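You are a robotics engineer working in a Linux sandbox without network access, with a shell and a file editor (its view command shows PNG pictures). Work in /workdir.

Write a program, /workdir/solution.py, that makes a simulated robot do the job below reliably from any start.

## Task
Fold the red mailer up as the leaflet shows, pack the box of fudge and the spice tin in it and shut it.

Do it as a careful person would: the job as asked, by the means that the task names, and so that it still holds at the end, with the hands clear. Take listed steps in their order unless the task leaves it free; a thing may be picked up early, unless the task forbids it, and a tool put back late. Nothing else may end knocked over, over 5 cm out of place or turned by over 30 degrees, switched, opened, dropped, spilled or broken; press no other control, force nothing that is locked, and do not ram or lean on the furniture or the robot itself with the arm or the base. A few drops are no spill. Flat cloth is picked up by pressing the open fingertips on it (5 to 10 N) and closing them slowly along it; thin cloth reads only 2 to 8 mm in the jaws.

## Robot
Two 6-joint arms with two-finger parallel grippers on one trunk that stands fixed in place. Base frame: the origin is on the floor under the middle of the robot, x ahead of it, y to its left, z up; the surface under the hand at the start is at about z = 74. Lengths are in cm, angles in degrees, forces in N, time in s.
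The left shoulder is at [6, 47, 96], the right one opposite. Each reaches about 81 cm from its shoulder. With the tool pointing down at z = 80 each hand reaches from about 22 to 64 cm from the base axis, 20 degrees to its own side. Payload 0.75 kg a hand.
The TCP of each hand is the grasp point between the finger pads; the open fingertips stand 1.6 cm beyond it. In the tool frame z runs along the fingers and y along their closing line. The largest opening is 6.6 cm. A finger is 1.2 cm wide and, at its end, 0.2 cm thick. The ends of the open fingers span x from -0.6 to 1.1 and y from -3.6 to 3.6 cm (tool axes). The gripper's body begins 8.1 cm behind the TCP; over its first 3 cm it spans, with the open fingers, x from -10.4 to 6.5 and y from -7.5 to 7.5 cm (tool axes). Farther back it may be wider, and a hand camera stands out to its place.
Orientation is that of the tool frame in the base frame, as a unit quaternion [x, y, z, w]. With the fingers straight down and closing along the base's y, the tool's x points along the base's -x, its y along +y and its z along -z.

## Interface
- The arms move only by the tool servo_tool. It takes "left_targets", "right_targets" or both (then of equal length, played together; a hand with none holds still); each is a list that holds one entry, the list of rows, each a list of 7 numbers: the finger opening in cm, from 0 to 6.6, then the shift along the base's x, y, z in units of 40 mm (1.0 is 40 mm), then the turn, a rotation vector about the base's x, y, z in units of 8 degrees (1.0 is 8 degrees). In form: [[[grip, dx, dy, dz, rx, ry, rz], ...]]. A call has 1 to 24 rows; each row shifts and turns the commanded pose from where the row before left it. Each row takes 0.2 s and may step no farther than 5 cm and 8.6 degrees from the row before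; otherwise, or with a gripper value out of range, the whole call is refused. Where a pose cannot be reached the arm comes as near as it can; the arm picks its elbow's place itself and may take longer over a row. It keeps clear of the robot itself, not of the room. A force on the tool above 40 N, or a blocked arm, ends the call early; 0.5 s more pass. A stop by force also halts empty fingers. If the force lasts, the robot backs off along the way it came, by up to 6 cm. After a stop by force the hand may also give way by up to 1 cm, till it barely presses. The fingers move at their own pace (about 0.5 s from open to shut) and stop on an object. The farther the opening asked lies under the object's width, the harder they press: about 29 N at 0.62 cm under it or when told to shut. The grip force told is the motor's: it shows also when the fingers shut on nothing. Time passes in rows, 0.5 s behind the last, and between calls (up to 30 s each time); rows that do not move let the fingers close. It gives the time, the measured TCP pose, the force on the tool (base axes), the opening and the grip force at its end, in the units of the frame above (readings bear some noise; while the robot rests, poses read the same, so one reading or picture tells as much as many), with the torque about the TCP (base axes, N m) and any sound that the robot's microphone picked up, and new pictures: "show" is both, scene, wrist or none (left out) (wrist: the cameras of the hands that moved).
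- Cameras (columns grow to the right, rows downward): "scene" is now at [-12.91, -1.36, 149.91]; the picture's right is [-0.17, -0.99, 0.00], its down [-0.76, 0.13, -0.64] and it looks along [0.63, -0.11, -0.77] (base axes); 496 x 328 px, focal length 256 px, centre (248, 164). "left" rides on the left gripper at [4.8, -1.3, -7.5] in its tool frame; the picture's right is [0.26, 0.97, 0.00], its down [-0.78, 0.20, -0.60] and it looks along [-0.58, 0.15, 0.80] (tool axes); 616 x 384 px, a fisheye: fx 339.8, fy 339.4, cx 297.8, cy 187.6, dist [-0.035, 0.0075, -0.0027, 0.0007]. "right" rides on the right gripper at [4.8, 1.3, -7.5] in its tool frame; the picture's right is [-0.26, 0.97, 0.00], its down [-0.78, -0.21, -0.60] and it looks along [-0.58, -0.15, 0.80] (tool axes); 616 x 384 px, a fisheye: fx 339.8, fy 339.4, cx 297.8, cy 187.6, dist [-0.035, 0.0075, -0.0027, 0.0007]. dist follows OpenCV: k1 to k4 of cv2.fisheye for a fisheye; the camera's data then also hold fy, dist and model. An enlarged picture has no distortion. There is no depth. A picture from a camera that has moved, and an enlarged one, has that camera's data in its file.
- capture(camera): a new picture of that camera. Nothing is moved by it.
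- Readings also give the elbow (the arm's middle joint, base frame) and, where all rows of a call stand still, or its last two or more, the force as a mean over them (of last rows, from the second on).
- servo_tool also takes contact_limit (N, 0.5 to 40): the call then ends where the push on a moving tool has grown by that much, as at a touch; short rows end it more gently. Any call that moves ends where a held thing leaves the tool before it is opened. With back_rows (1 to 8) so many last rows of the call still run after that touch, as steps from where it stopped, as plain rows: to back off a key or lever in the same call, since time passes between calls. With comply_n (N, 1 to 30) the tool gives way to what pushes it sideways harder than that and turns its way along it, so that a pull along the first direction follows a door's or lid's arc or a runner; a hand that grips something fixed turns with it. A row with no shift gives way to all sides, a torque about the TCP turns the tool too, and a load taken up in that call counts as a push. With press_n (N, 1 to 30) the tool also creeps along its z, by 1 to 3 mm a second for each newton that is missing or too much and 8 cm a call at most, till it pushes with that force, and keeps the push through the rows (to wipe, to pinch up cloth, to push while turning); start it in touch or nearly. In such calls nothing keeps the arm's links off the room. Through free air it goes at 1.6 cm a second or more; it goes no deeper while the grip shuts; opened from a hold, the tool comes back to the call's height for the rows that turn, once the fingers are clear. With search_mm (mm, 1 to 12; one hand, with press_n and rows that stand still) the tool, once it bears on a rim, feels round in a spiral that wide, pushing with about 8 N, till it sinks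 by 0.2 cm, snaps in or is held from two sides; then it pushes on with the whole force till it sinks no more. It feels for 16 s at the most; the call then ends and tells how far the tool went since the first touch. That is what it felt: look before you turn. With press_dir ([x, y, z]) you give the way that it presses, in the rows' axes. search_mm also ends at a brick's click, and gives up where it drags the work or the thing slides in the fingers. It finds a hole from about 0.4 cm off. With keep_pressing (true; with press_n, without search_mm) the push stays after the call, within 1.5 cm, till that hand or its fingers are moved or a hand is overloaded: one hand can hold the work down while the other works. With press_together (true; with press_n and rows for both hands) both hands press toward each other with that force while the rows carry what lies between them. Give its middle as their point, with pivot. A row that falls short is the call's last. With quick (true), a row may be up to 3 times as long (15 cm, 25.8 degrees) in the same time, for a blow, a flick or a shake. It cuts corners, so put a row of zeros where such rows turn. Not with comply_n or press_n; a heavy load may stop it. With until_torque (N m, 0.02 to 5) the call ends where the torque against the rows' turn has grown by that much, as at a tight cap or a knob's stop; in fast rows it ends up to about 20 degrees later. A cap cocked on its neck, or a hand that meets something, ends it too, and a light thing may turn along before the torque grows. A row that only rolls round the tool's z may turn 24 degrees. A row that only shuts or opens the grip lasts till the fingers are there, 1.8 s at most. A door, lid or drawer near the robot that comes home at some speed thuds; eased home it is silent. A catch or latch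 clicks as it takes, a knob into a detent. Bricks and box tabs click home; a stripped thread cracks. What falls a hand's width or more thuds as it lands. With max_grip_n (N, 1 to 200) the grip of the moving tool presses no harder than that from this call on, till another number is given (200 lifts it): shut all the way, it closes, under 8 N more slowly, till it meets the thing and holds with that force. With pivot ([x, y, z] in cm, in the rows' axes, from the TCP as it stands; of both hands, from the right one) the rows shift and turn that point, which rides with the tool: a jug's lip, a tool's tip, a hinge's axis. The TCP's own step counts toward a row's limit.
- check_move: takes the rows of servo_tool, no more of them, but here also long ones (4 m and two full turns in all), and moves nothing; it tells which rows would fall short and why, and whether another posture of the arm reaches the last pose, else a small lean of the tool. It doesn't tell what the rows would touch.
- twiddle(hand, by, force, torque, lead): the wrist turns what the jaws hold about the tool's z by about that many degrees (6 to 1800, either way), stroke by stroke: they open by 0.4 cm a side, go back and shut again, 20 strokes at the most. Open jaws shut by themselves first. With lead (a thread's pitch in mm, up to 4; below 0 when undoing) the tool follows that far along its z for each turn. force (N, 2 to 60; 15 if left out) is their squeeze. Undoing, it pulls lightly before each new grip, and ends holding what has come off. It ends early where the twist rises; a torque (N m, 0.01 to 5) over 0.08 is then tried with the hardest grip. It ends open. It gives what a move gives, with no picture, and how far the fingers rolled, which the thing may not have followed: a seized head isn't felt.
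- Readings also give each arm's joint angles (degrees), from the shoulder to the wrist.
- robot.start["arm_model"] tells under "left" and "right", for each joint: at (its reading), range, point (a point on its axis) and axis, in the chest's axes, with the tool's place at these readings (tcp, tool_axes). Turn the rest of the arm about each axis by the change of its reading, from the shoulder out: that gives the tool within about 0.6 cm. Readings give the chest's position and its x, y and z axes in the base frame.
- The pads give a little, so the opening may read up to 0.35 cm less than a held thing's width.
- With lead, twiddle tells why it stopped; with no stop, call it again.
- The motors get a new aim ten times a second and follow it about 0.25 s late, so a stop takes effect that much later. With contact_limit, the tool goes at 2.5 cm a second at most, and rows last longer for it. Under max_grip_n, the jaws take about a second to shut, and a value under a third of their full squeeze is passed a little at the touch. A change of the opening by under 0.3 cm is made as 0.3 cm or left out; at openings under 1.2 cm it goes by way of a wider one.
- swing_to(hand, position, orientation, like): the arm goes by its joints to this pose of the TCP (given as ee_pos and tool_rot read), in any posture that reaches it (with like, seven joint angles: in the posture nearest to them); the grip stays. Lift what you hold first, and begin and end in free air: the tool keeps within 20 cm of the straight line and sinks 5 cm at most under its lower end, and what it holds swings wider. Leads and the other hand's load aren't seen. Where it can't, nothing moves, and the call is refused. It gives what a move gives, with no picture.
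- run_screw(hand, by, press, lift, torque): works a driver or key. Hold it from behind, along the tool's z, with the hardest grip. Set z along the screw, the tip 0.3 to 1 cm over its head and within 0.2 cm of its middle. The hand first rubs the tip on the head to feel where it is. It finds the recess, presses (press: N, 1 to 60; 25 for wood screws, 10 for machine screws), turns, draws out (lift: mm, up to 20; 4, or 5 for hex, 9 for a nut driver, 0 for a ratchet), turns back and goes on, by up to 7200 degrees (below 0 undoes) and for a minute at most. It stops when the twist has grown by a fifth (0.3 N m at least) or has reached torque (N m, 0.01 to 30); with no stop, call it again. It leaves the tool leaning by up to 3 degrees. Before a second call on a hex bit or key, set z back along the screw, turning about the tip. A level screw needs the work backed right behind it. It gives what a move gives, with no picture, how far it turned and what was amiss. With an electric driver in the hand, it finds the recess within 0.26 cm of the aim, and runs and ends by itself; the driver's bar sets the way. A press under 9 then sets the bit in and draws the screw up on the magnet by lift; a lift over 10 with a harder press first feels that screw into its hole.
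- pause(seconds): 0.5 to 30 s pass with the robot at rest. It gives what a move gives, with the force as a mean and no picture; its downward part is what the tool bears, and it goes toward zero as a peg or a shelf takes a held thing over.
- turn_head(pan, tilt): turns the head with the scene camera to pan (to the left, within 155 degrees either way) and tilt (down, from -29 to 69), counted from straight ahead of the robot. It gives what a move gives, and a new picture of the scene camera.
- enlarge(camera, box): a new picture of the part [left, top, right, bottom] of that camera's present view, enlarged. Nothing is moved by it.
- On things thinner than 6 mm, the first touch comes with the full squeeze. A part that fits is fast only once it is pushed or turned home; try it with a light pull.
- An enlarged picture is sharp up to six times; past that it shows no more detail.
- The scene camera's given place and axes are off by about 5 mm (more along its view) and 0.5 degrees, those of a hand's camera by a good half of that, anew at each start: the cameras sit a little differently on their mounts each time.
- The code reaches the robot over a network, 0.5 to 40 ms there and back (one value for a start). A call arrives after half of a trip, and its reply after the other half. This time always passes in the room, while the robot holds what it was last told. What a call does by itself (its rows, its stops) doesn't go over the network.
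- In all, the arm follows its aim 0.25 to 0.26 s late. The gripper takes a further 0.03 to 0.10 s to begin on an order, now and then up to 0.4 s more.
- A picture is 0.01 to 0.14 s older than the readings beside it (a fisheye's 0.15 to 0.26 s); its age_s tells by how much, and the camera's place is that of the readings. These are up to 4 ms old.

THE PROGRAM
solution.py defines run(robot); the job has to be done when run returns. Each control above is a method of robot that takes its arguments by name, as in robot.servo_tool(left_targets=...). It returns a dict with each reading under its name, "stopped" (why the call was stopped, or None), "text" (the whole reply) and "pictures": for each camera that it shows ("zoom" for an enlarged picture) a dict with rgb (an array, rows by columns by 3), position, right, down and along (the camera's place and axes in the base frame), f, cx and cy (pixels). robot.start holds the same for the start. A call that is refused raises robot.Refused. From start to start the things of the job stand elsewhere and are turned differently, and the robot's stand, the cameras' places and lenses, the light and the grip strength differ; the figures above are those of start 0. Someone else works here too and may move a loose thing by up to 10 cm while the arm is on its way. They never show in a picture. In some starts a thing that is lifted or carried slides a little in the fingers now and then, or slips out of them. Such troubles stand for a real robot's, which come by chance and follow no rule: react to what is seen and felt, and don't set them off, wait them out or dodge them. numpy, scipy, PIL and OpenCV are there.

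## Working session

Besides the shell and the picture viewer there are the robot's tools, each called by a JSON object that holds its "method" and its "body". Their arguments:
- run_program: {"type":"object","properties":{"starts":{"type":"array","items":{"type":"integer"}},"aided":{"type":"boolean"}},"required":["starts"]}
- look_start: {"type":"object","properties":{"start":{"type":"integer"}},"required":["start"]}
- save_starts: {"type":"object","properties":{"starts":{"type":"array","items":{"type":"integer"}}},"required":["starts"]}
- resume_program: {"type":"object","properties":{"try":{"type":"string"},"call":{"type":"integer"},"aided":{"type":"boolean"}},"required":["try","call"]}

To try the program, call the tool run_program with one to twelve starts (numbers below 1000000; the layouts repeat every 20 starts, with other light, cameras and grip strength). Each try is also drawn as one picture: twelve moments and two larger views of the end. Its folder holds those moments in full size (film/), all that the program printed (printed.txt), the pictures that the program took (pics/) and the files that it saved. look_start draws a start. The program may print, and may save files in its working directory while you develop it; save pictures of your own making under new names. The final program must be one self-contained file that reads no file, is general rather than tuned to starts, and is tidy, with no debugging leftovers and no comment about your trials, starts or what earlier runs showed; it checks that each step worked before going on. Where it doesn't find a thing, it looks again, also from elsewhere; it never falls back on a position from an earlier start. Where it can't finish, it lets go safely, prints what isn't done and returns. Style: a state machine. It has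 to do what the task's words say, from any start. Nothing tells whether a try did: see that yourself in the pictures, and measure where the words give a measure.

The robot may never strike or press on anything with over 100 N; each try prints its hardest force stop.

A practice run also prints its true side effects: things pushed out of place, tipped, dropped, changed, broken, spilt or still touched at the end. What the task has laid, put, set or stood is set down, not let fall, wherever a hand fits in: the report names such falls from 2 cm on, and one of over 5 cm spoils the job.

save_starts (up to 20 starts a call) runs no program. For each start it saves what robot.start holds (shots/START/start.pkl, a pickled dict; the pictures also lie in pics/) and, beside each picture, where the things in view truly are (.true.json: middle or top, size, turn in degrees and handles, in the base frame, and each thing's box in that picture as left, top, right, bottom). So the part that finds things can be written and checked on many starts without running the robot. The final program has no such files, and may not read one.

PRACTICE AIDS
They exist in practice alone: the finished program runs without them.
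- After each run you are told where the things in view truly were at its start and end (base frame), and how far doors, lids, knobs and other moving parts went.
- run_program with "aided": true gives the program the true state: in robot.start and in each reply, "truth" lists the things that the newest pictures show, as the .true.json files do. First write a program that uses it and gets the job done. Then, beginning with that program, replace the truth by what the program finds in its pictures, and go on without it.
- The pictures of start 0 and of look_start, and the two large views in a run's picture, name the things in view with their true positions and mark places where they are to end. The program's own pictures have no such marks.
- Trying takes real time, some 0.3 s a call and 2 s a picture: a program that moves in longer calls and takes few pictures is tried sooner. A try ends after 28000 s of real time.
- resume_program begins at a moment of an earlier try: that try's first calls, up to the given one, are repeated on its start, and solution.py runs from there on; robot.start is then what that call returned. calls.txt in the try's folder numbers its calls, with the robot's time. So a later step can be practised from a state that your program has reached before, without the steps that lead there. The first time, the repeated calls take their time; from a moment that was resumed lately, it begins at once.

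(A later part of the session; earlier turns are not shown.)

```bash
cd /workdir && cat src/d_calib.py src/d_sight.py
```

```text
# --------------------------------------------------------------------------
# Cameras and calibration against the flat blank
# --------------------------------------------------------------------------
def project(camera, points):
    """Pixel places of points."""
    d = np.asarray(points) - camera["position"]
    x, y, z = d @ camera["right"], d @ camera["down"], d @ camera["along"]
    if camera.get("model") == "fisheye":
        r = np.hypot(x, y) + 1e-9
        angle = np.arctan2(r, z)
        scale = angle * np.polyval([*camera["dist"][::-1], 1.0], angle * angle) / r
        return np.stack([camera["cx"] + camera["f"] * x * scale, camera["cy"] + camera["fy"] * y * scale], -1) - 0.5
    z = np.maximum(z, 1e-3)
    return np.stack([camera["cx"] + camera["f"] * x / z, camera["cy"] + camera["f"] * y / z], -1) - 0.5


def shifted(camera, x):
    """The camera moved by x[:3] and turned about its own place by the rotation vector x[3:]."""
    R = from_rotvec(x[3:])
    return {**camera, "position": np.asarray(camera["position"]) + x[:3],
            **{axis: R @ np.asarray(camera[axis]) for axis in ("right", "down", "along")}}


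def in_axes(camera, p, R):
    """The camera as given in the axes R that stand at p."""
    return {**camera, "position": R.T @ (camera["position"] - p), **{axis: R.T @ camera[axis] for axis in ("right", "down", "along")}}


def sample(image, xy):
    return cv2.remap(image, xy[..., 0].astype("f4"), xy[..., 1].astype("f4"), cv2.INTER_LINEAR,
                     borderMode=cv2.BORDER_CONSTANT, borderValue=np.nan)


def is_red(rgb):
    return (rgb[..., 0] - rgb[..., 1] > 0.22 * (rgb[..., 0] + rgb[..., 1] + 20)) & (rgb[..., 2] > 0.55 * rgb[..., 1])


def is_green(rgb):
    return (rgb[..., 1] > 1.06 * rgb[..., 0]) & (rgb[..., 1] > 0.92 * rgb[..., 2]) & (rgb[..., 1] > 45)


def is_hand(rgb):
    return (np.ptp(rgb, axis=-1) < 0.3 * rgb.max(-1) + 6) & (rgb.max(-1) < 125) & ~is_green(rgb)


def is_backdrop(rgb):
    return (rgb[..., 0] - rgb[..., 1] < 0.08 * (rgb[..., 0] + rgb[..., 1] + 20)) & ~is_hand(rgb)


def redness(rgb):
    return ((rgb[..., :1] - rgb[..., 1:2]) / (rgb[..., :1] + rgb[..., 1:2] + 20)) * 150


def smoothed(picture, gains=1.0):
    return {**picture, **{key: np.array(picture[key], float) for key in ("position", "right", "down", "along")},
            "image": cv2.GaussianBlur((picture["rgb"] * gains).astype("f4"), (0, 0), 0.7)}


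def find_edges(camera, points, tangents, outward, reach, inside, outside, measure=None):
    """Search across some edges for a step from one kind of colour to another.

    Returns which of the points have one, where it lies in the picture, and the direction across it.
    """
    start = project(camera, points)
    along = project(camera, points + 0.02 * tangents) - start
    across = np.stack([along[:, 1], -along[:, 0]], 1) / (np.linalg.norm(along, axis=1, keepdims=True) + 1e-9)
    across *= np.sign(((project(camera, points + 0.02 * outward) - start) * across).sum(1, keepdims=True))
    steps = np.arange(-reach - 3, reach + 3.1, 0.5)
    colours = sample(camera["image"], start[:, None] + steps[None, :, None] * across[:, None])
    values = measure(colours) if measure else colours
    k = np.arange(len(steps) - 12)
    score = np.nan_to_num(np.linalg.norm(values[:, k + 8] - values[:, k + 4], axis=-1))
    score *= inside(colours[:, k]) * outside(colours[:, k + 12]) * np.exp(-0.5 * (steps[k + 6] / (0.8 * reach)) ** 2)
    found = np.flatnonzero(score.max(1) > 6)
    best = score.argmax(1)[found]
    part = values[found[:, None], best[:, None] + np.arange(13)]
    rise = part[:, :1] - part[:, -1:]
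    share = np.clip(((part - part[:, -1:]) * rise).sum(-1) / ((rise * rise).sum(-1) + 1e-9), 0, 1)
    return found, start[found] + (steps[best] + 0.5 * (np.nansum(share, 1) - 0.5))[:, None] * across[found], across[found]


def fit_to_edges(camera, rim, reaches, doubt, *colours):
    """The shift of a camera that lays a rim (points, tangents, outward) on its edges, and the fit's weight matrix."""
    x = np.zeros(6)
    for reach in reaches:
        found, edge, across = find_edges(shifted(camera, x), *rim, reach, *colours)
        if len(found) < 28:
            return None
        blur = max(0.5, reach / 10)
        x, weight, errors = robust_fit(lambda y: ((project(shifted(camera, y), rim[0][found]) - edge) * across).sum(1) / blur,
                                       x, doubt, (4, 2))
    return (x, weight) if np.median(np.abs(errors)) < 1.4 else None


def finger_rim():
    """The edges of the open fingers' ends, in tool axes."""
    rim = []
    for s in (-1, 1):
        for start, way, outward, lengths in (
            ((-0.08, 3.3, 1.6), (1, 0, 0), (0, 0, 1), np.linspace(0.2, 0.85, 6)),
            ((-0.1, 3.3, 1.6), (-0.36, 0.1, -1), (-1, 0, 0), np.linspace(0.3, 4.5, 12)),
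            ((0.86, 3.6, 1.6), (0.203, 0.43, -1), (1, 0, 0), np.linspace(0.4, 3.0, 8)),
        ):
            rim += [np.array([np.add(start, np.multiply(way, d)), way, outward]) * [1, s, 1] for d in lengths]
    return tuple(np.swapaxes(rim, 0, 1))


def find_mount(hand, views):
    """How a hand's camera sits on its mount, from the open fingers in its pictures."""
    fits = [fit_to_edges(in_axes(picture, *forward(hand, q)), finger_rim(), (24, 16, 10, 6, 4, 3),
                         [0.25] * 3 + [0.25] * 3, is_hand, lambda rgb: ~is_hand(rgb)) for q, picture in views]
    fits = [fit[0] for fit in fits if fit is not None]
    return np.median(fits, 0) if fits else np.zeros(6)


def fit_to_blank(camera, blank, reaches=(45, 40, 30, 20, 12, 8, 5, 4, 4), doubt=(3, 3, 3, 6, 6, 6)):
    rim = blank.edges(camera["position"], blank.silhouette(camera["position"]))
    return fit_to_edges(camera, rim, reaches, doubt, is_red, is_green, redness)


def camera_change(camera, other):
    """The shift that takes one camera's place and axes to another's."""
    axes = [np.column_stack([c[axis] for axis in ("right", "down", "along")]) for c in (camera, other)]
    return np.r_[other["position"] - camera["position"], to_rotvec(axes[1] @ axes[0].T)]


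def calibrate(rig, views, blank):
    """Find the arms' errors, the scene camera's error and the blank's place from (camera name, joints, picture) views.

    Returns the blank, the scene camera's shift and how many views of each camera agree with them.
    """
    fitted = []
    for name, q, picture in views:
        fit = fit_to_blank(picture, blank, *([(24, 16, 12, 8, 5, 4), [2.0] * 6] if name == "scene" else []))
        if fit is not None:
            spread = 2 * np.linalg.inv(fit[1]) + np.diag([0.03**2] * 3 + [0.1**2] * 3)
            fitted.append((name, q, picture, fit[0], np.linalg.cholesky(np.linalg.inv(spread)).T))
    mounts = {hand: find_mount(hand, [view[1:] for view in views if view[0] == hand]) for hand in HANDS}
    doubt = np.r_[np.tile([0.7, 0.7, 0.7, 2.5, 2.5, 3] + [0.3] * 3 + [0.15] * 3 + [0.15] * 3, 2), [0.5] * 6, 2.0, 2.0, 3.0]

    def misfit(x):
        for hand, own in zip(HANDS, (x[:15], x[15:30])):
            rig[hand].zero, rig[hand].base, rig[hand].tool = own[:6], own[6:9], own[9:12]
            rig[hand].mount = mounts[hand] + np.r_[0, 0, 0, own[12:]]
        out, turn = [], rot_z(x[38])
        for name, q, picture, seen, weight in fitted:
            camera = shifted(picture, x[30:36]) if name == "scene" else rig[name].camera(picture, q)
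            camera = in_axes(camera, blank.at(0, 0) + [x[36], x[37], 0] - turn @ blank.at(0, 0), turn)
            out.append(weight @ (camera_change(picture, camera) - seen))
        return np.concatenate(out)

    x, _, errors = robust_fit(misfit, np.zeros(39), doubt, (100, 10, 3))
    errors = np.abs(errors).reshape(-1, 6).max(1)
    good = {name: sum(f[0] == name and e < 6 for f, e in zip(fitted, errors)) for name in (*HANDS, "scene")}
    return blank.changed(x[36:]), x[30:36], good


def track(mailer, cameras, doubts, slack, loose):
    """Fit the mailer's silhouette to some pictures.

    doubts: how far each camera may be off; slack: how far the mailer may have moved (cm);
    loose: how far some creases may be off. Returns the mailer, each camera's shift and its count of fitting edge points.
    """
    names, first = list(loose), 3 + len(loose)
    doubt = np.concatenate([[slack, slack, 5 * slack], list(loose.values()), *doubts])

    def state(y):
        return (mailer.changed(y[:3], {name: mailer.angles[name] + d for name, d in zip(names, y[3:])}),
                [shifted(camera, shift) for camera, shift in zip(cameras, y[first:].reshape(-1, 6))])

    def misfit(y):
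        m, seen = state(y)
        return np.concatenate([((project(camera, m.edges(camera["position"], which)[0]) - edge) * across).sum(1) / blur
                               for camera, (which, edge, across) in zip(seen, matches)])

    x = np.zeros(len(doubt))
    for reach in [r for r in (2.4, 1.8, 1.3, 0.9, 0.6, 0.4, 0.25, 0.15, 0.15) if r <= max(0.6, 1.5 * slack)]:
        m, seen = state(x)
        matches, blur = [], max(1.0, 4 * reach)
        for camera in seen:
            which = m.silhouette(camera["position"])
            rim = m.edges(camera["position"], which)
            pixels = reach * camera["f"] / np.percentile(np.linalg.norm(rim[0] - camera["position"], axis=1), 25)
            found, edge, across = find_edges(camera, *rim, int(np.clip(pixels, 3, 45)), is_red, is_backdrop, redness)
            matches.append((which[found], edge, across))
        x, _, errors = robust_fit(misfit, x, doubt, (1.5,))
    errors = np.split(np.abs(errors), np.cumsum([len(match[0]) for match in matches]))
    return state(x)[0], x[first:].reshape(-1, 6), [int((e < 1.5).sum()) for e in errors[:-1]]


def covered(mailer, camera):
    """Which pixels of a picture the mailer would fill."""
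    mask, points = np.zeros(camera["image"].shape[:2], np.uint8), mailer.edges(camera["position"])[0]
    pixels = np.round(4 * np.clip(project(camera, points), -2000, 3000)).astype(np.int32)
    ahead = (points - camera["position"]) @ camera["along"] > 0.5
    for k in range(len(PANELS)):
        if (ahead & (EDGE_PANEL == k)).sum() > 2:
            cv2.fillPoly(mask, [pixels[ahead & (EDGE_PANEL == k)]], 1, shift=2)
    return mask


def scan(mailer, cameras, name, span):
    """The mailer with one crease at the angle, within a span, at which it best fills the red of some pictures."""
    votes = [is_red(camera["image"]) * 1.0 - is_backdrop(camera["image"]) for camera in cameras]
    angles = mailer.angles[name] + np.arange(-span, span + 1, 2.5)
    options = [mailer.changed(angles={name: angle}) for angle in angles[angles > -4]]
    return max(options, key=lambda m: sum(vote[covered(m, camera) > 0].sum() for vote, camera in zip(votes, cameras))
               - 3 * abs(m.angles[name] - mailer.angles[name]))


def mismatch(mailer, camera):
    """The share of the mailer's expected picture in which the table is seen instead."""
    mask = covered(mailer, camera) > 0
    red, green = is_red(camera["image"])[mask].sum(), is_green(camera["image"])[mask].sum()
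    return green / (red + green + 1)


# --------------------------------------------------------------------------
# Finding the blank, the free table and the things to pack
# --------------------------------------------------------------------------
CELL = 0.5
MAP_X, MAP_Y = np.arange(10, 90, CELL), np.arange(-55, 70, CELL)
TABLE_COLOUR = np.array([140.0, 168.0, 152.0])


def is_table(rgb):
    green = rgb[..., 1:2] / (rgb[..., ::2] + 1)
    return ((green > [1.11, 1.045]) & (green < [1.34, 1.35])).all(-1)


def is_cream(rgb):
    return (rgb[..., 0] > 0.93 * rgb[..., 1]) & (rgb[..., 0] < 1.35 * rgb[..., 1]) & (rgb[..., 1] > 100)


def is_blue(rgb):
    return (rgb[..., 2] > 1.22 * rgb[..., 1] + 6) & (rgb[..., 2] > 1.3 * rgb[..., 0])


def shade(rgb):
    """Hue and brightness, on scales that do not depend on the exposure."""
    logs = 100 * np.log(rgb + 8)
    return logs - logs[..., 1:2] * [1.0, 0.6, 1.0]


def top_view(camera, height=0.0):
    """The picture laid out on a level plane over the table, one pixel a map cell; unseen cells are NaN."""
    points = np.stack(np.meshgrid(MAP_X, MAP_Y, [TABLE + height], indexing="ij"), -1)[:, :, 0]
    ahead = (points - camera["position"]) @ camera["along"] > 1.0
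    return np.where(ahead[..., None], sample(camera["image"], project(camera, points)), np.nan)


def stamp(outlines, yaw, radius):
    """Some outlines, turned, as a square of map cells round their origin."""
    half = int(radius / CELL)
    fine = np.zeros((4 * (2 * half + 1),) * 2, np.uint8)
    for outline in outlines:
        cells = (np.array(outline) @ rot_z(yaw)[:2, :2].T / CELL + half + 0.5) * 4 - 0.5
        cv2.fillPoly(fine, [np.round(cells[:, ::-1] * 16).astype(np.int32)], 255, shift=4)
    return cv2.resize(fine, None, fx=0.25, fy=0.25, interpolation=cv2.INTER_AREA).astype("f4") / 255


def grown(cells, by):
    size = 2 * int(round(by / CELL)) + 1
    return cv2.dilate(cells, cv2.getStructuringElement(cv2.MORPH_ELLIPSE, (size, size)))


def overlap(cells, shape):
    """For each place of a stamp on the map, the sum of the cells below it."""
    return cv2.filter2D(np.nan_to_num(cells).astype("f4"), -1, shape, borderType=cv2.BORDER_CONSTANT)


def best_place(yaws, scores):
    """(score, x, y, yaw) at the peak of the maps scores(yaw)."""
    peaks = [(cv2.minMaxLoc(scores(yaw)), yaw) for yaw in yaws]
    (_, score, _, (column, row)), yaw = max(peaks, key=lambda peak: peak[0][1])
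    return score, MAP_X[row], MAP_Y[column], float(yaw)


def find_mailer(camera, mailer, turn):
    """Where on the table the mailer lies, turned by `turn` at most from how it was, or None."""
    view, eye = top_view(camera), camera["position"]
    red, other = is_red(view), is_backdrop(view)

    def scores(yaw):
        corners = Mailer(mailer.x, mailer.y, yaw, mailer.angles).corners()
        shadows = [eye + (points - eye) * (TABLE - eye[2]) / (points[:, 2:] - eye[2]) - mailer.at(0, 0) for points in corners]
        shape = stamp([shadow[:, :2] for shadow in shadows], 0, 36)
        return (overlap(red, 2 * shape - grown(shape, 2.5)) - overlap(other, shape)) / shape.sum()

    yaw = best_place(mailer.yaw + np.arange(-turn, turn + 1, 6), scores)[3]
    score, x, y, yaw = best_place(np.arange(yaw - 4, yaw + 5), scores)
    return Mailer(x, y, wrap(yaw + 90) - 90, mailer.angles) if score > 0.3 else None


def table_gains(picture, blank):
    """Factors that give the table round the blank its usual colour, or None."""
    points, _, normals = blank.edges(picture["position"], blank.silhouette(picture["position"]))
    colours = sample(picture["image"], project(picture, np.array([points + gap * normals for gap in (1.5, 3, 5)]))).reshape(-1, 3)
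    colours = colours[(colours[:, 1] > colours[:, 0]) & (colours[:, 1] > 70) & (colours[:, 1] < 250)]
    return TABLE_COLOUR / np.median(colours, 0) if len(colours) > 40 else None


Goods = namedtuple("Goods", "name outline width height squeeze colour")
FUDGE = Goods("box of fudge", ((4.9, 2.6), (-4.9, 2.6), (-4.9, -2.6), (4.9, -2.6)), 5.2, 1.9, 7.0, is_cream)
TIN = Goods("spice tin", tuple((2.8 * cosd(a), 2.8 * sind(a)) for a in range(0, 360, 10)), 5.6, 1.9, 12.0, is_blue)


class Item:
    """One of the goods, with its middle at p and its axes R; the fingers close along its y."""

    def __init__(self, goods, p, R):
        self.goods, self.p, self.R = goods, np.asarray(p, float), R

    @classmethod
    def lying(cls, goods, x, y, yaw):
        return cls(goods, [x, y, TABLE + goods.height / 2], rot_z(yaw))

    @property
    def yaw(self):
        return np.degrees(np.arctan2(self.R[1, 0], self.R[0, 0]))

    @property
    def corners(self):
        return self.p + np.pad(self.goods.outline, ((0, 0), (0, 1))) @ self.R.T

    def changed(self, x):
        """Shifted by x[:3] and turned by x[3:], both in its own axes."""
        return Item(self.goods, self.p + self.R @ x[:3], self.R @ from_rotvec(x[3:]))

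    def silhouette(self, eye):
        """Points, tangents and outward directions along the outline that an eye above sees, in the item's axes."""
        eye, rim = (eye - self.p) @ self.R, []
        for a, b, normal in outline_edges(self.goods.outline):
            facing = normal @ (eye[:2] - a) > 0
            count = max(1, int(np.linalg.norm(b - a) / 0.3))
            rim += [((*(a + (b - a) * f), self.goods.height * (0.5 - facing)), (*(b - a), 0), (*normal, -1.0 * facing))
                    for f in (np.arange(count) + 0.5) / count]
        return np.swapaxes(np.array(rim), 0, 1)


def find_item(camera, goods, near=None):
    """Where one of the goods lies on the table, or None; near is (x, y, radius) to search in."""
    view = top_view(camera, 0.7 * goods.height)
    like, table = goods.colour(view), is_green(view) | is_red(view)
    x, y, radius = near or (35, 0, 55)
    region = np.hypot(MAP_X[:, None] - x, MAP_Y - y) < radius

    def scores(yaw):
        shape = stamp([goods.outline], yaw, 9)
        ring = grown(shape, 2.5) - grown(shape, 1.0)
        fill = overlap(like, shape) / shape.sum()
        if goods is TIN:
            fill = np.minimum(fill + overlap(view.min(-1) > 130, stamp([np.array(goods.outline) * 0.7], 0, 9)) / shape.sum(), 4 * fill)
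        around = (0.3 * overlap(table, ring) - overlap(like, ring)) / ring.sum()
        return ((fill - overlap(table, shape) / shape.sum() + around) * region).astype("f4")

    score, *place = best_place(range(0, 180, 8) if goods is FUDGE else [0], scores)
    return Item.lying(goods, *place) if score > 0.55 else None


def fit_item(camera, item, doubt):
    """The item moved so that its outline lies on the edges in a picture, or None."""
    x, like = np.zeros(6), item.goods.colour
    pixels = camera["f"] / np.linalg.norm(item.p - camera["position"])
    size = 2 * int(0.17 * pixels) + 1
    camera = {**camera, "image": cv2.morphologyEx(camera["image"], cv2.MORPH_CLOSE, cv2.getStructuringElement(cv2.MORPH_ELLIPSE, (size, size)))}

    def beyond(rgb):
        return (~like(rgb) | (rgb[..., 1] < 120) & (rgb[..., 1] > rgb[..., 0])) & ~(is_hand(rgb) & (rgb[..., 2] > 0.92 * rgb[..., 1])) & ~is_blue(rgb)

    def misfit(y):
        seen = item.changed(y)
        return ((project(camera, seen.p + points[found] @ seen.R.T) - edge) * across).sum(1) / max(0.7, 0.15 * reach * pixels)

    for reach in [r for r in (1.6, 1.1, 0.7, 0.4, 0.25, 0.25) if r <= 1.6 * max(doubt[:3])]:
        seen = item.changed(x)
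        points, tangents, outward = seen.silhouette(camera["position"])
        found, edge, across = find_edges(camera, seen.p + points @ seen.R.T, tangents @ seen.R.T, outward @ seen.R.T, int(np.clip(reach * pixels, 3, 60)),
                                         like, beyond, shade)
        if len(found) < 0.25 * len(points):
            return None
        x, _, errors = robust_fit(misfit, x, np.maximum(doubt, 1e-3), (1.5,))
    return item.changed(x) if np.median(np.abs(errors)) < 1.6 else None


def footprint(outlines):
    """The map cells below some outlines."""
    cells = np.zeros((len(MAP_X), len(MAP_Y)), np.uint8)
    for outline in outlines:
        cv2.fillPoly(cells, [np.round((np.asarray(outline)[:, 1::-1] - [MAP_Y[0], MAP_X[0]]) / CELL).astype(np.int32)], 1)
    return cells


class Distances:
    """How far places lie outside some map cells; below 0 inside them."""

    def __init__(self, cells):
        outside, inside = (cv2.distanceTransform(np.pad(part.astype(np.uint8), 1, constant_values=edge), cv2.DIST_L2, 5)[1:-1, 1:-1]
                           for part, edge in ((cells == 0, 1), (cells > 0, 0)))
        self.values = CELL * np.minimum(outside - inside, 200)

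    def __call__(self, points):
        cells = np.round((np.asarray(points)[..., :2] - [MAP_X[0], MAP_Y[0]]) / CELL).astype(int)
        return self.values[tuple(np.moveaxis(np.clip(cells, 0, np.array(self.values.shape) - 1), -1, 0))]


class Room:
    """The table top, and the things on it that must be left alone."""

    def __init__(self, camera, blank, items):
        view, below = top_view(camera), footprint(blank.corners())
        own = (grown(below, 1.0) | grown(footprint([item.corners for item in items]), 2.5)) > 0
        table = cv2.morphologyEx((is_table(view) | own).astype(np.uint8), cv2.MORPH_OPEN, np.ones((5, 5), np.uint8))
        labels = cv2.connectedComponents(table, connectivity=4)[1]
        table = (labels == np.bincount(labels[below > 0]).argmax()) & is_table(view) | (below > 0) & is_red(view)
        self.past_edge = Distances(cv2.fillConvexPoly(np.zeros_like(below), cv2.convexHull(cv2.findNonZero(table.astype(np.uint8))), 1))
        other = ~(is_green(view) & (view[..., 1] > 1.1 * view[..., 0]) | own)
        things = other & ((self.past_edge.values < -1.0) | (view[..., 1] > 140) & (MAP_X[:, None] > 50))
        self.to_things = Distances(grown(cv2.morphologyEx(things.astype(np.uint8), cv2.MORPH_OPEN, np.ones((7, 7), np.uint8)), 1.0) & other)

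    def gap(self, points):
        """How far some points keep from the things on the table."""
        return float((self.to_things(points) + 0.15 * np.clip(points[:, 2] - TABLE, 0, 15)).min()) - CELL / 2
```

```bash
cd /workdir && for f in aid.py aid2.py watchdog.py build.sh e20.py fake.py fk2.py off.py t_room.py l.sh mont.py; do echo "=== $f"; cat dev/$f; done
```

```text
=== aid.py

# ---- development aids
import os, pickle, json
np.set_printoptions(precision=2, suppress=True, linewidth=220)
NUM=int(os.getcwd().split('start')[-1].split('_')[0]) if 'start' in os.getcwd() else 0
NAMES={'front wall':'front','back wall':'back','lid':'lid','tuck flap':'flap'}
for _w,_s in (('left','L'),('right','R')):
    for _a,_b in (('back ear','back ear'),('front ear','front ear'),('outer wall','outer'),('wall top','top'),('inner wall','inner'),('lid wing','wing')): NAMES[f'{_w} {_a}']=f'{_b} {_s}'
def truth(r): return {NAMES.get(t['name'].replace('red mailer ',''),t['name']):t for t in r.get('truth',[])}
def true_mailer(r):
    T=truth(r); m=T['red mailer']; return Mailer(*m['centre'][:2],m['yaw'],{n:t['now'] for n,t in T.items() if 'now' in t})
SEEN={}
def f1(v,n=1): return '('+' '.join(f'{x:.{n}f}' for x in np.atleast_1d(v))+')'
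def report(r,tag=''):
    T=truth(r); o=tag
    if 'red mailer' in T:
        m=T['red mailer']; M=(*m['centre'],m['yaw'],m['tilt'])
        if SEEN.get('M')!=M: o+=f" || M={M}"; SEEN['M']=M
    for n in sorted(T):
        if 'now' in T[n] and abs(T[n]['now']-SEEN.get(n,0))>0.6: o+=f" | {n} {T[n]['now']}"; SEEN[n]=T[n]['now']
    print(o)
def say(rig,tag='',hands=HANDS):
    o=f"{tag} t={rig.time}"
    for h in hands:
        a=rig[h]; p=a.tips
        if np.linalg.norm(p-SEEN.get(h,0))>0.12 or abs(a.width-SEEN.get(h+'g',0))>0.15:
            o+=f" | {h[0]} {f1(p-[0,0,TABLE],2)} e{f1(a.pose[0]-a.target[0],2)} F{f1(a.force,0)} g{a.width:.2f}"; SEEN[h]=p; SEEN[h+'g']=a.width
    return o
=== aid2.py

def true_angles(self,r):
    T=truth(r); self.T=T; A={n:t['now'] for n,t in T.items() if 'now' in t}
    self.mailer.angles.update({n:(a if abs(a)>0.3 else 0.0) for n,a in A.items()})
def _note(self,tag,pic=()):
    o=say(self.rig,tag); self.eyes.zoom(self.mailer.at(0,4,3),17); report(self.rig.reply,o); true_angles(self,self.rig.reply)
    for h in pic: self.eyes.hand(h); true_angles(self,self.rig.reply)
_look=Moves.look
def _look2(self,*hands,**k):
    old=self.mailer; m=_look(self,*hands,**k); sh,cnt=self.eyes.last; T=truth(self.rig.reply).get('red mailer',{})
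    print(f"   look {hands} -> {m.x:.2f} {m.y:.2f} {m.yaw:.1f} moved {m.x-old.x:.2f} {m.y-old.y:.2f} {m.yaw-old.yaw:.1f} n={cnt}",*[s for s in sh[1:]],{n:round(float(m.angles[n]),1) for n in k.get('loose') or {}},'true',T.get('centre'),T.get('yaw'))
    return m
Moves.note=_note; Moves.look=_look2
def begin(robot):
    rig=Rig(robot) if robot.start['t']==0 else None; f=f'/workdir/dev/state/{NUM}.pkl'
    if rig:
        J=Job(rig); J.mailer=J.eyes.calibrate(true_mailer(robot.start)); os.makedirs('/workdir/dev/state',exist_ok=True)
        print('calibrated',[(rig[h].zero,rig[h].base) for h in HANDS],J.mailer.x,J.mailer.y,J.mailer.yaw)
        return rig,J
    S=pickle.load(open(f'/workdir/dev/state/{NUM}_{robot.start["t"]:.1f}.pkl','rb'))
    rig=Rig(robot); rig.reply={**robot.start,'pictures':{'scene':S['head']}}; J=Job(rig); J.eyes.shift=S['shift']
    for h in HANDS:
        for k,v in S['arms'][h].items(): setattr(rig[h],k,v)
        rig[h].read(robot.start); rig[h].goal=rig[h].q.copy(); rig[h].learn()
    J.mailer=Mailer(*S['mailer']); J.__dict__.update(S.get('extra',{})); CALLS[0]=S['calls']
    return rig,J
CALLS=[0]
def mark(J,tag):
    rig=J.rig; m=J.mailer; rig.call('pause',seconds=0.5); t=rig.reply['t']; print('#### MARK',tag,'t',t,'call',CALLS[0])
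    S=dict(head={k:v for k,v in J.eyes.head.items() if k!='image'},shift=J.eyes.shift,mailer=(m.x,m.y,m.yaw,m.angles),calls=CALLS[0],
           arms={h:{k:getattr(rig[h],k) for k in ('zero','base','tool','mount','grip','lag')} for h in HANDS},
           extra={k:v for k,v in J.__dict__.items() if isinstance(v,(int,float,str,dict,list,tuple,np.ndarray)) and k!='T'})
    for dt in (-0.1,0,0.1): pickle.dump(S,open(f'/workdir/dev/state/{NUM}_{t+dt:.1f}.pkl','wb'))
_call=Rig.call
def _logged(self,tool,**a):
    r=_call(self,tool,**a); CALLS[0]+=1
    odd=[l for l in r.get('text','').split('\n') if l.strip() and not any(l.startswith(k) for k in ('t:','left_','right_','chest','head','left joints','right joints','picture','stops so far')) and 'it has an f, cx' not in l and l.strip()!='taken']
    if odd or globals().get('VERBOSE'):
        hs=[h for h in HANDS if h+'_targets' in a]
        print(f"   [{tool} t={r.get('t')} rows={len(a[hs[0]+'_targets'][0]) if hs else 0}]",*[f"{h[0]} tips={self[h].tips} F={self[h].force} g={self[h].width}" for h in hs],*['\n      >> '+l[:400] for l in odd])
    return r
Rig.call=_logged
=== watchdog.py

# ---- development watchdog
import signal, faulthandler, sys, traceback
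_run=run
def run(robot):
    real=sys.stdout; sys.stdout=open('log.txt','w',buffering=1)
    limit=globals().get('WALL',900)
    def boom(*a): raise TimeoutError('wall limit')
    try:
        signal.signal(signal.SIGALRM,boom); signal.alarm(limit)
    except ValueError: print('no alarm')
    try: faulthandler.dump_traceback_later(limit+90,exit=True,file=open('hang.txt','w'))
    except Exception as e: print('no faulthandler',e)
    try: _run(robot)
    except BaseException: traceback.print_exc(file=sys.stdout)
    finally:
        signal.alarm(0); faulthandler.cancel_dump_traceback_later()
        if 'finish' in globals(): finish()
    sys.stdout.close(); sys.stdout=real
=== build.sh
#!/bin/bash
cd /workdir; cat src/[a-y]_*.py dev/aid.py dev/aid2.py "$@" dev/watchdog.py > solution.py; python3 -m py_compile solution.py && echo built
=== e20.py
exec(open('/workdir/dev/e10.py').read().split('def run(')[0])
WALL=5000
def tabs(J):
    J.rig.line('right',moved(J.rig['right'].pose,0,1.2)); J.let_go('left',height=84); J.note('L off'); J.seat_wall('R',J.rig.clicks); J.let_go('right',height=84); J.note('free'); J.withdraw(*HANDS); J.look(slack=1.5,loose={'lid':5,'back':3}); J.note('box')
def pack(J,goods):
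    if NUM==58: J.eyes.gains=dict(scene=np.array([1.06,1.13,1.19]),left=np.array([.88,.93,.98]),right=GR)
    things={}
    for g in (FUDGE,TIN):
        if g is goods or goods is FUDGE:
            things[g]=J.sight(g,(45,-12),22); print(g.name,things[g] and (things[g].p,things[g].yaw),J.T.get(g.name,{}).get('centre'))
    hand,item,pitch=J.plan_grasp(things[goods],['right'],[t for g,t in things.items() if g is not goods and t]); print('plan',hand,item.yaw,pitch)
    held=J.pick(hand,item,pitch); J.pack(hand,held); J.withdraw(hand); J.look(slack=1.2,loose={'lid':5,'back':3}); J.note('in')
def wings(J):
    J.hold_lid('L'); J.look(loose={'lid':5,'back':3}); J.fold_wing('R',True)
    J.leave_lid('L',((-1.8,2.0,4.0),(8.0,2.0,4.0))); J.look(loose={'lid':5,'back':3}); J.fold_wing('L',False); J.look(loose={'lid':5,'back':3})
def flap(J):
    J.fold_flap(); J.leave_lid('R',(*SWEEP[8:3:-1],(7,3,5.0))); J.look(loose={'lid':5,'back':3}); J.hold_wall_top()
def shut(J):
    J.lower_lid(); J.withdraw('right'); J.look(loose={'lid':8}); J.press_lid(); J.withdraw(*HANDS); J.look(loose={'lid':8}); J.rig.call('pause',seconds=20); J.note('end')
GR=np.array([.92,.98,1.02])
STEPS+=[('tabs',tabs),('fudge',lambda J:pack(J,FUDGE)),('tin',lambda J:pack(J,TIN)),('wings',wings),('flap',flap),('shut',shut)]
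_report=report
def report(r,tag=''):
    T=truth(r)
    for n in ('box of fudge','spice tin'):
        if n in T:
            M=(*T[n]['centre'],T[n].get('yaw'),T[n].get('tilt'))
            if SEEN.get(n)!=M: tag+=f' || {n[-3:]}={M}'; SEEN[n]=M
    _report(r,tag)
def run(robot):
    rig,J=begin(robot); J.note('begin')
    for k in range(getattr(J,'done',0),len(STEPS)):
        STEPS[k][1](J); J.done=k+1; mark(J,STEPS[k][0])
=== fake.py
# kinematic stand-in for the robot, to catch reach and clearance errors offline
import sys
src=open('/workdir/solution.py').read().split('# ---- development watchdog')[0]
exec(src)
class Fake:
    def __init__(s,num):
        s.start=pickle.load(open(f'/workdir/shots/{num}/start.pkl','rb')); s.t=0; s.r={k:v for k,v in s.start.items() if k!='pictures'}; s.n=0; s.trace=[]
        s.pose={h:(np.array(s.r[h+'_ee_pos']),Rotation.from_quat(s.r[h+'_tool_rot']).as_matrix()) for h in HANDS}
        s.mingap=9; s.minplat=9; s.near={}
    def reply(s):
        for h in HANDS: s.r[h+'_ee_pos']=list(s.pose[h][0]); s.r[h+'_tool_rot']=list(Rotation.from_matrix(s.pose[h][1]).as_quat())
        s.n+=1; return {**s.r,'t':round(s.t,1),'stopped':None,'text':''}
    def servo_tool(s,left_targets=None,right_targets=None,**kw):
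        T={'left':left_targets,'right':right_targets}; n=len((left_targets or right_targets)[0]); assert n<=24
        for k in range(n):
            for h in HANDS:
                if T[h]:
                    r=np.array(T[h][0][k]); assert np.linalg.norm(r[1:4])*4<5 and np.linalg.norm(r[4:])*8<8.6 and 0<=r[0]<=6.6,r
                    s.pose[h]=(s.pose[h][0]+4*r[1:4],from_rotvec(8*r[4:])@s.pose[h][1]); s.r[h+'_grip_width']=r[0]
                    if kw.get('press_n') and k==0: s.pose[h]=(s.pose[h][0]+(0.5 if n in (6,9,7,12,10) and not np.any(r[1:]) else 0)*np.array(kw['press_dir']),s.pose[h][1])
            P=[(*s.pose[h],s.r[h+'_grip_width']) for h in HANDS]; s.mingap=min(s.mingap,hands_gap(*P)); s.minplat=min(s.minplat,*map(platform_gap,P))
            if JOB:
                for nm,(R,t) in JOB[0].mailer.panel_poses().items():
                    if R[2,2]<0.9:
                        for h,p in zip(HANDS,P):
                            if not T[h]: continue
                            d=distance_to_hand(GRID[nm]@R.T+t,p)-CARD/2
                            if d<0.6: s.near[h[0]+':'+nm]=round(min(d,s.near.get(h[0]+':'+nm,9)),1)
        s.t+=0.2*n+0.5; return s.reply()
    def pause(s,seconds): s.t+=seconds; return s.reply()
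JOB=[]
def grid(o):
    o=np.array(o,'f4'); g=np.stack(np.meshgrid(*[np.linspace(a,b,2+int((b-a)/0.5)) for a,b in zip(o.min(0),o.max(0))]),-1).reshape(-1,2)
    return np.array([[*p,0] for p in g if cv2.pointPolygonTest(o,(float(p[0]),float(p[1])),True)>-0.01])
GRID={n:grid(p[3]) for n,p in PANELS.items()}
STICTION[:]=0
sag=lambda h,q: np.zeros(6)
NUM=int(sys.argv[1]); fake=Fake(NUM)
def begin(robot):
    rig=Rig(robot); J=Job(rig); T=json.load(open(f'/workdir/shots/{NUM}/pics/000_scene.true.json')); T=T if isinstance(T,list) else T['things']
    J.mailer=true_mailer({'truth':T}) if len(sys.argv)<3 else Mailer(*WORK_PLACE); J.T=truth({'truth':T}); JOB.append(J); return rig,J
def fnote(self,tag='',*a,**k):
    print(tag,'t',round(fake.t,1),'calls',fake.n,'gap',round(fake.mingap,1),'plat',round(fake.minplat,1),*[f1(self.rig[h].q,0) for h in HANDS],fake.near or ''); fake.near={}; fake.mingap=fake.minplat=9
    if tag=='slid': self.mailer=Mailer(*WORK_PLACE); self.T={'red mailer':{'centre':WORK_PLACE[:2],'yaw':-90}}
    A=self.mailer.angles; L=sys._getframe(1).f_locals
    if tag=='let go': A[L['fold'].name.replace('inner','top')]=15.0
    if tag=='side raised': A['outer '+L['side']]=50.0; A['top '+L['side']]=55.0; A['inner '+L['side']]=13.0
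    if tag=='front': A['front']=80.0
    if tag.startswith('back ear'): A[tag]=91.0
    if tag.startswith('front ear '): A[tag]=91.0; A['front']=80.0
    if tag=='wall held': A['front']=85.0
    if tag=='pinched': A['front ear '+L['side']]=172.0
    if tag=='back wall': A['back']=L['goal']
    if tag=='upright': A['outer '+L['side']]=90.0
    if tag=='down': A['top '+L['side']]=95.0; A['inner '+L['side']]=55.0; A['outer '+L['side']]=90.0
    if tag=='rolled': A['top '+L['side']]=A['inner '+L['side']]=90.0
    A.update(globals().get('FAKE_ANGLES',{}).get(tag,{}))
    return self.mailer
Moves.note=fnote
def flift(self,hand,fold,last,force):
    first=max(0,self.edge_angle(fold))
    self.rig.line(hand,*[self.finger_at(fold,a,0,min(1.2,fold.length*sind(first)-0.3)*(first>0)) for a in np.linspace(first,last,4)]); self.note('lifted'); return True
Moves.lift_edge=flift
Moves.look=lambda self,*a,**k: self.mailer
mark=lambda J,t: None
Rig.call=_call
run(fake)
=== fk2.py
# kinematic stand-in for the late steps
import sys
sys.argv=['x','0','x']
src=open('/workdir/dev/fake.py').read().replace('\nrun(fake)','')
exec(src)
rig,J=begin(fake)
X=eval(os.environ.get('M','(33.1,2.3,-89)'))
J.mailer=Mailer(*X,{n:90.0 for n in PANELS if n.split()[0] in ('front','back','outer','top','inner')})
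J.withdraw(*HANDS)
ITEMS={FUDGE:Item.lying(FUDGE,47.1,-17.2,-16),TIN:Item.lying(TIN,53.7,-12.4,0)}
Job.sight=lambda s,g,*a: ITEMS[g]
Job.sight_from=lambda s,h,i,r: i
Job.holds=lambda *a: True
Job.in_hand=lambda s,h,held: held
Eyes.hand=lambda *a: None
_fn=Moves.note
def fn(self,tag='',*a):
    L=sys._getframe(1).f_locals; A=self.mailer.angles
    _fn(self,tag+' ')
    if tag=='wing pinched': A['wing '+L['side']]=172.0
    if tag=='lid left' and A['wing '+L['side']]>100: A['wing '+L['side']]=97.0
    if tag=='flap': A['flap']=114.0
    if tag=='lowering': A['lid']=L['angles'][-1]
    if tag=='shutting': A['lid']=90.0; A['flap']=90.0
Moves.note=fn
for name,f in STEPS[-5:]: print('==',name); f(J)
=== off.py
# offline helper: the sources on a nominal robot
import glob,pickle,itertools,sys,json
exec(''.join(open(f).read() for f in sorted(glob.glob('/workdir/src/[a-y]_*.py'))))
np.set_printoptions(precision=2,suppress=True,linewidth=200)
def f1(v,n=1): return '('+' '.join(f'{x:.{n}f}' for x in np.atleast_1d(v))+')'
class R0: start=pickle.load(open('/workdir/shots/0/start.pkl','rb'))
rig=Rig(R0); rig0=Rig(R0)
import PIL.Image
def load_pic(path):
    d=json.load(open(path+'.json')); d['rgb']=np.array(PIL.Image.open(path+'.png').convert('RGB')); return d
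def hand_cam(path,hand,gains=1.0):
    "camera with the arm's calibration applied; the tool pose is got back from the picture's camera pose"
    pic=smoothed(load_pic(path),gains); ref=in_axes(smoothed(R0.start['pictures'][hand]),*rig0[hand].read_pose)
    A=lambda c: np.column_stack([c[k] for k in ('right','down','along')])
    R=A(pic)@A(ref).T; p=pic['position']-R@ref['position']; q=inverse(hand,p,R); rig[hand].q=q
    return rig[hand].camera(pic,q)
def show_fit(c,item,doubt,out='/tmp/m.png',zoom=1.6):
    global find_edges
    fe=find_edges; last={}
    def spy(cam,*a):
        r=fe(cam,*a); last['r']=r; last['c']=cam; print(len(r[0]),'of',len(a[0]),end='; '); return r
    find_edges=spy; f=fit_item(c,item,doubt); find_edges=fe
    im=cv2.resize(np.clip(last['c']['image'],0,255).astype(np.uint8)[...,::-1].copy(),None,fx=zoom,fy=zoom)
    for it,col in ((item,(255,0,0)),(f,(0,255,255))):
        if it:
            for x in project(c,it.p+it.silhouette(c['position'])[0]@it.R.T): cv2.circle(im,tuple(((x+.5)*zoom).astype(int).tolist()),1,col,-1)
    for x in last['r'][1]: cv2.circle(im,tuple(((x+.5)*zoom).astype(int).tolist()),2,(0,0,255),-1)
    cv2.imwrite(out,im); print(f and (f.p,f.yaw)); return f
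=== t_room.py
exec(open('/workdir/dev/off.py').read())
import time
def things(n,c='scene'):
    return {t['name']:t for t in json.load(open(f'/workdir/shots/{n}/pics/000_{c}.true.json'))['things']}
def start_room(n):
    S=pickle.load(open(f'/workdir/shots/{n}/start.pkl','rb')); T=things(n)|things(n,'right')
    cam=smoothed(S['pictures']['scene']); m=find_mailer(cam,Mailer(35,10,-90),180); g=table_gains(cam,m); cam=smoothed(S['pictures']['scene'],g)
    items=[Item.lying(G,*T[G.name]['centre'][:2],T[G.name]['yaw']) for G in (FUDGE,TIN)]
    # paint the hands out
    hand=cv2.dilate((is_hand(cam['image'])).astype(np.uint8),np.ones((5,5),np.uint8)); rows=project(cam,np.array([40,0,74.]))[1]; hand[int(rows):]=0
    from scipy.ndimage import distance_transform_edt
    idx=distance_transform_edt(hand,return_indices=True)[1]; cam['image']=cam['image'][idx[0],idx[1]]
    return S,cam,m,items,Room(cam,m,items)
def draw(cam,room,k=1.6):
    v=np.nan_to_num(top_view(cam)).clip(0,255).astype(np.uint8)[...,::-1].copy(); v[room.past_edge.values>0]//=3; v[room.to_things.values<=0]=(255,0,255)
    return cv2.resize(v[::-1,::-1],None,fx=k,fy=k,interpolation=cv2.INTER_NEAREST)
if __name__=='__main__':
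    tiles=[]
    for n in range(20):
        S,cam,m,items,room=start_room(n); t=things(n)['red mailer']; print(n,np.round([m.x-t['centre'][0],m.y-t['centre'][1],m.yaw-t['yaw']],1),end='; ')
        tiles.append(draw(cam,room,1.5)); cv2.putText(tiles[-1],str(n),(3,15),0,0.6,(0,255,255),2)
    cv2.imwrite('/tmp/top.png',np.vstack([np.hstack(tiles[i:i+4]) for i in range(0,len(tiles),4)]))
=== l.sh
#!/bin/bash
# l.sh RUNDIR [from-mark]: log without noise
f=/workdir/runs/$1/log.txt
if [ -n "$2" ]; then sed -n "/MARK $2/,\$p" $f; else cat $f; fi | grep -v -e '^  File' -e '^ t=[0-9.]*$' -e '^    [a-zA-Z~^(]' -e '^     *[~^]' -e '^      risen' | cut -c1-${W:-260}
=== mont.py
import sys,cv2,numpy as np,os
# usage: mont.py out cols scale files...
out=sys.argv[1]; cols=int(sys.argv[2]); sc=float(sys.argv[3]); fs=sys.argv[4:]
ims=[cv2.imread(f) for f in fs]
ims=[cv2.resize(i,None,fx=sc,fy=sc,interpolation=cv2.INTER_CUBIC if sc>1 else cv2.INTER_AREA) for i in ims]
H=max(i.shape[0] for i in ims); W=max(i.shape[1] for i in ims)
rows=(len(ims)+cols-1)//cols
M=np.zeros((rows*H,cols*W,3),np.uint8)
for k,(i,f) in enumerate(zip(ims,fs)):
    cv2.putText(i,os.path.basename(f)[:-4],(3,14),0,0.5,(0,255,255),1)
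    M[k//cols*H:k//cols*H+i.shape[0],k%cols*W:k%cols*W+i.shape[1]]=i
cv2.imwrite(out,M)
```

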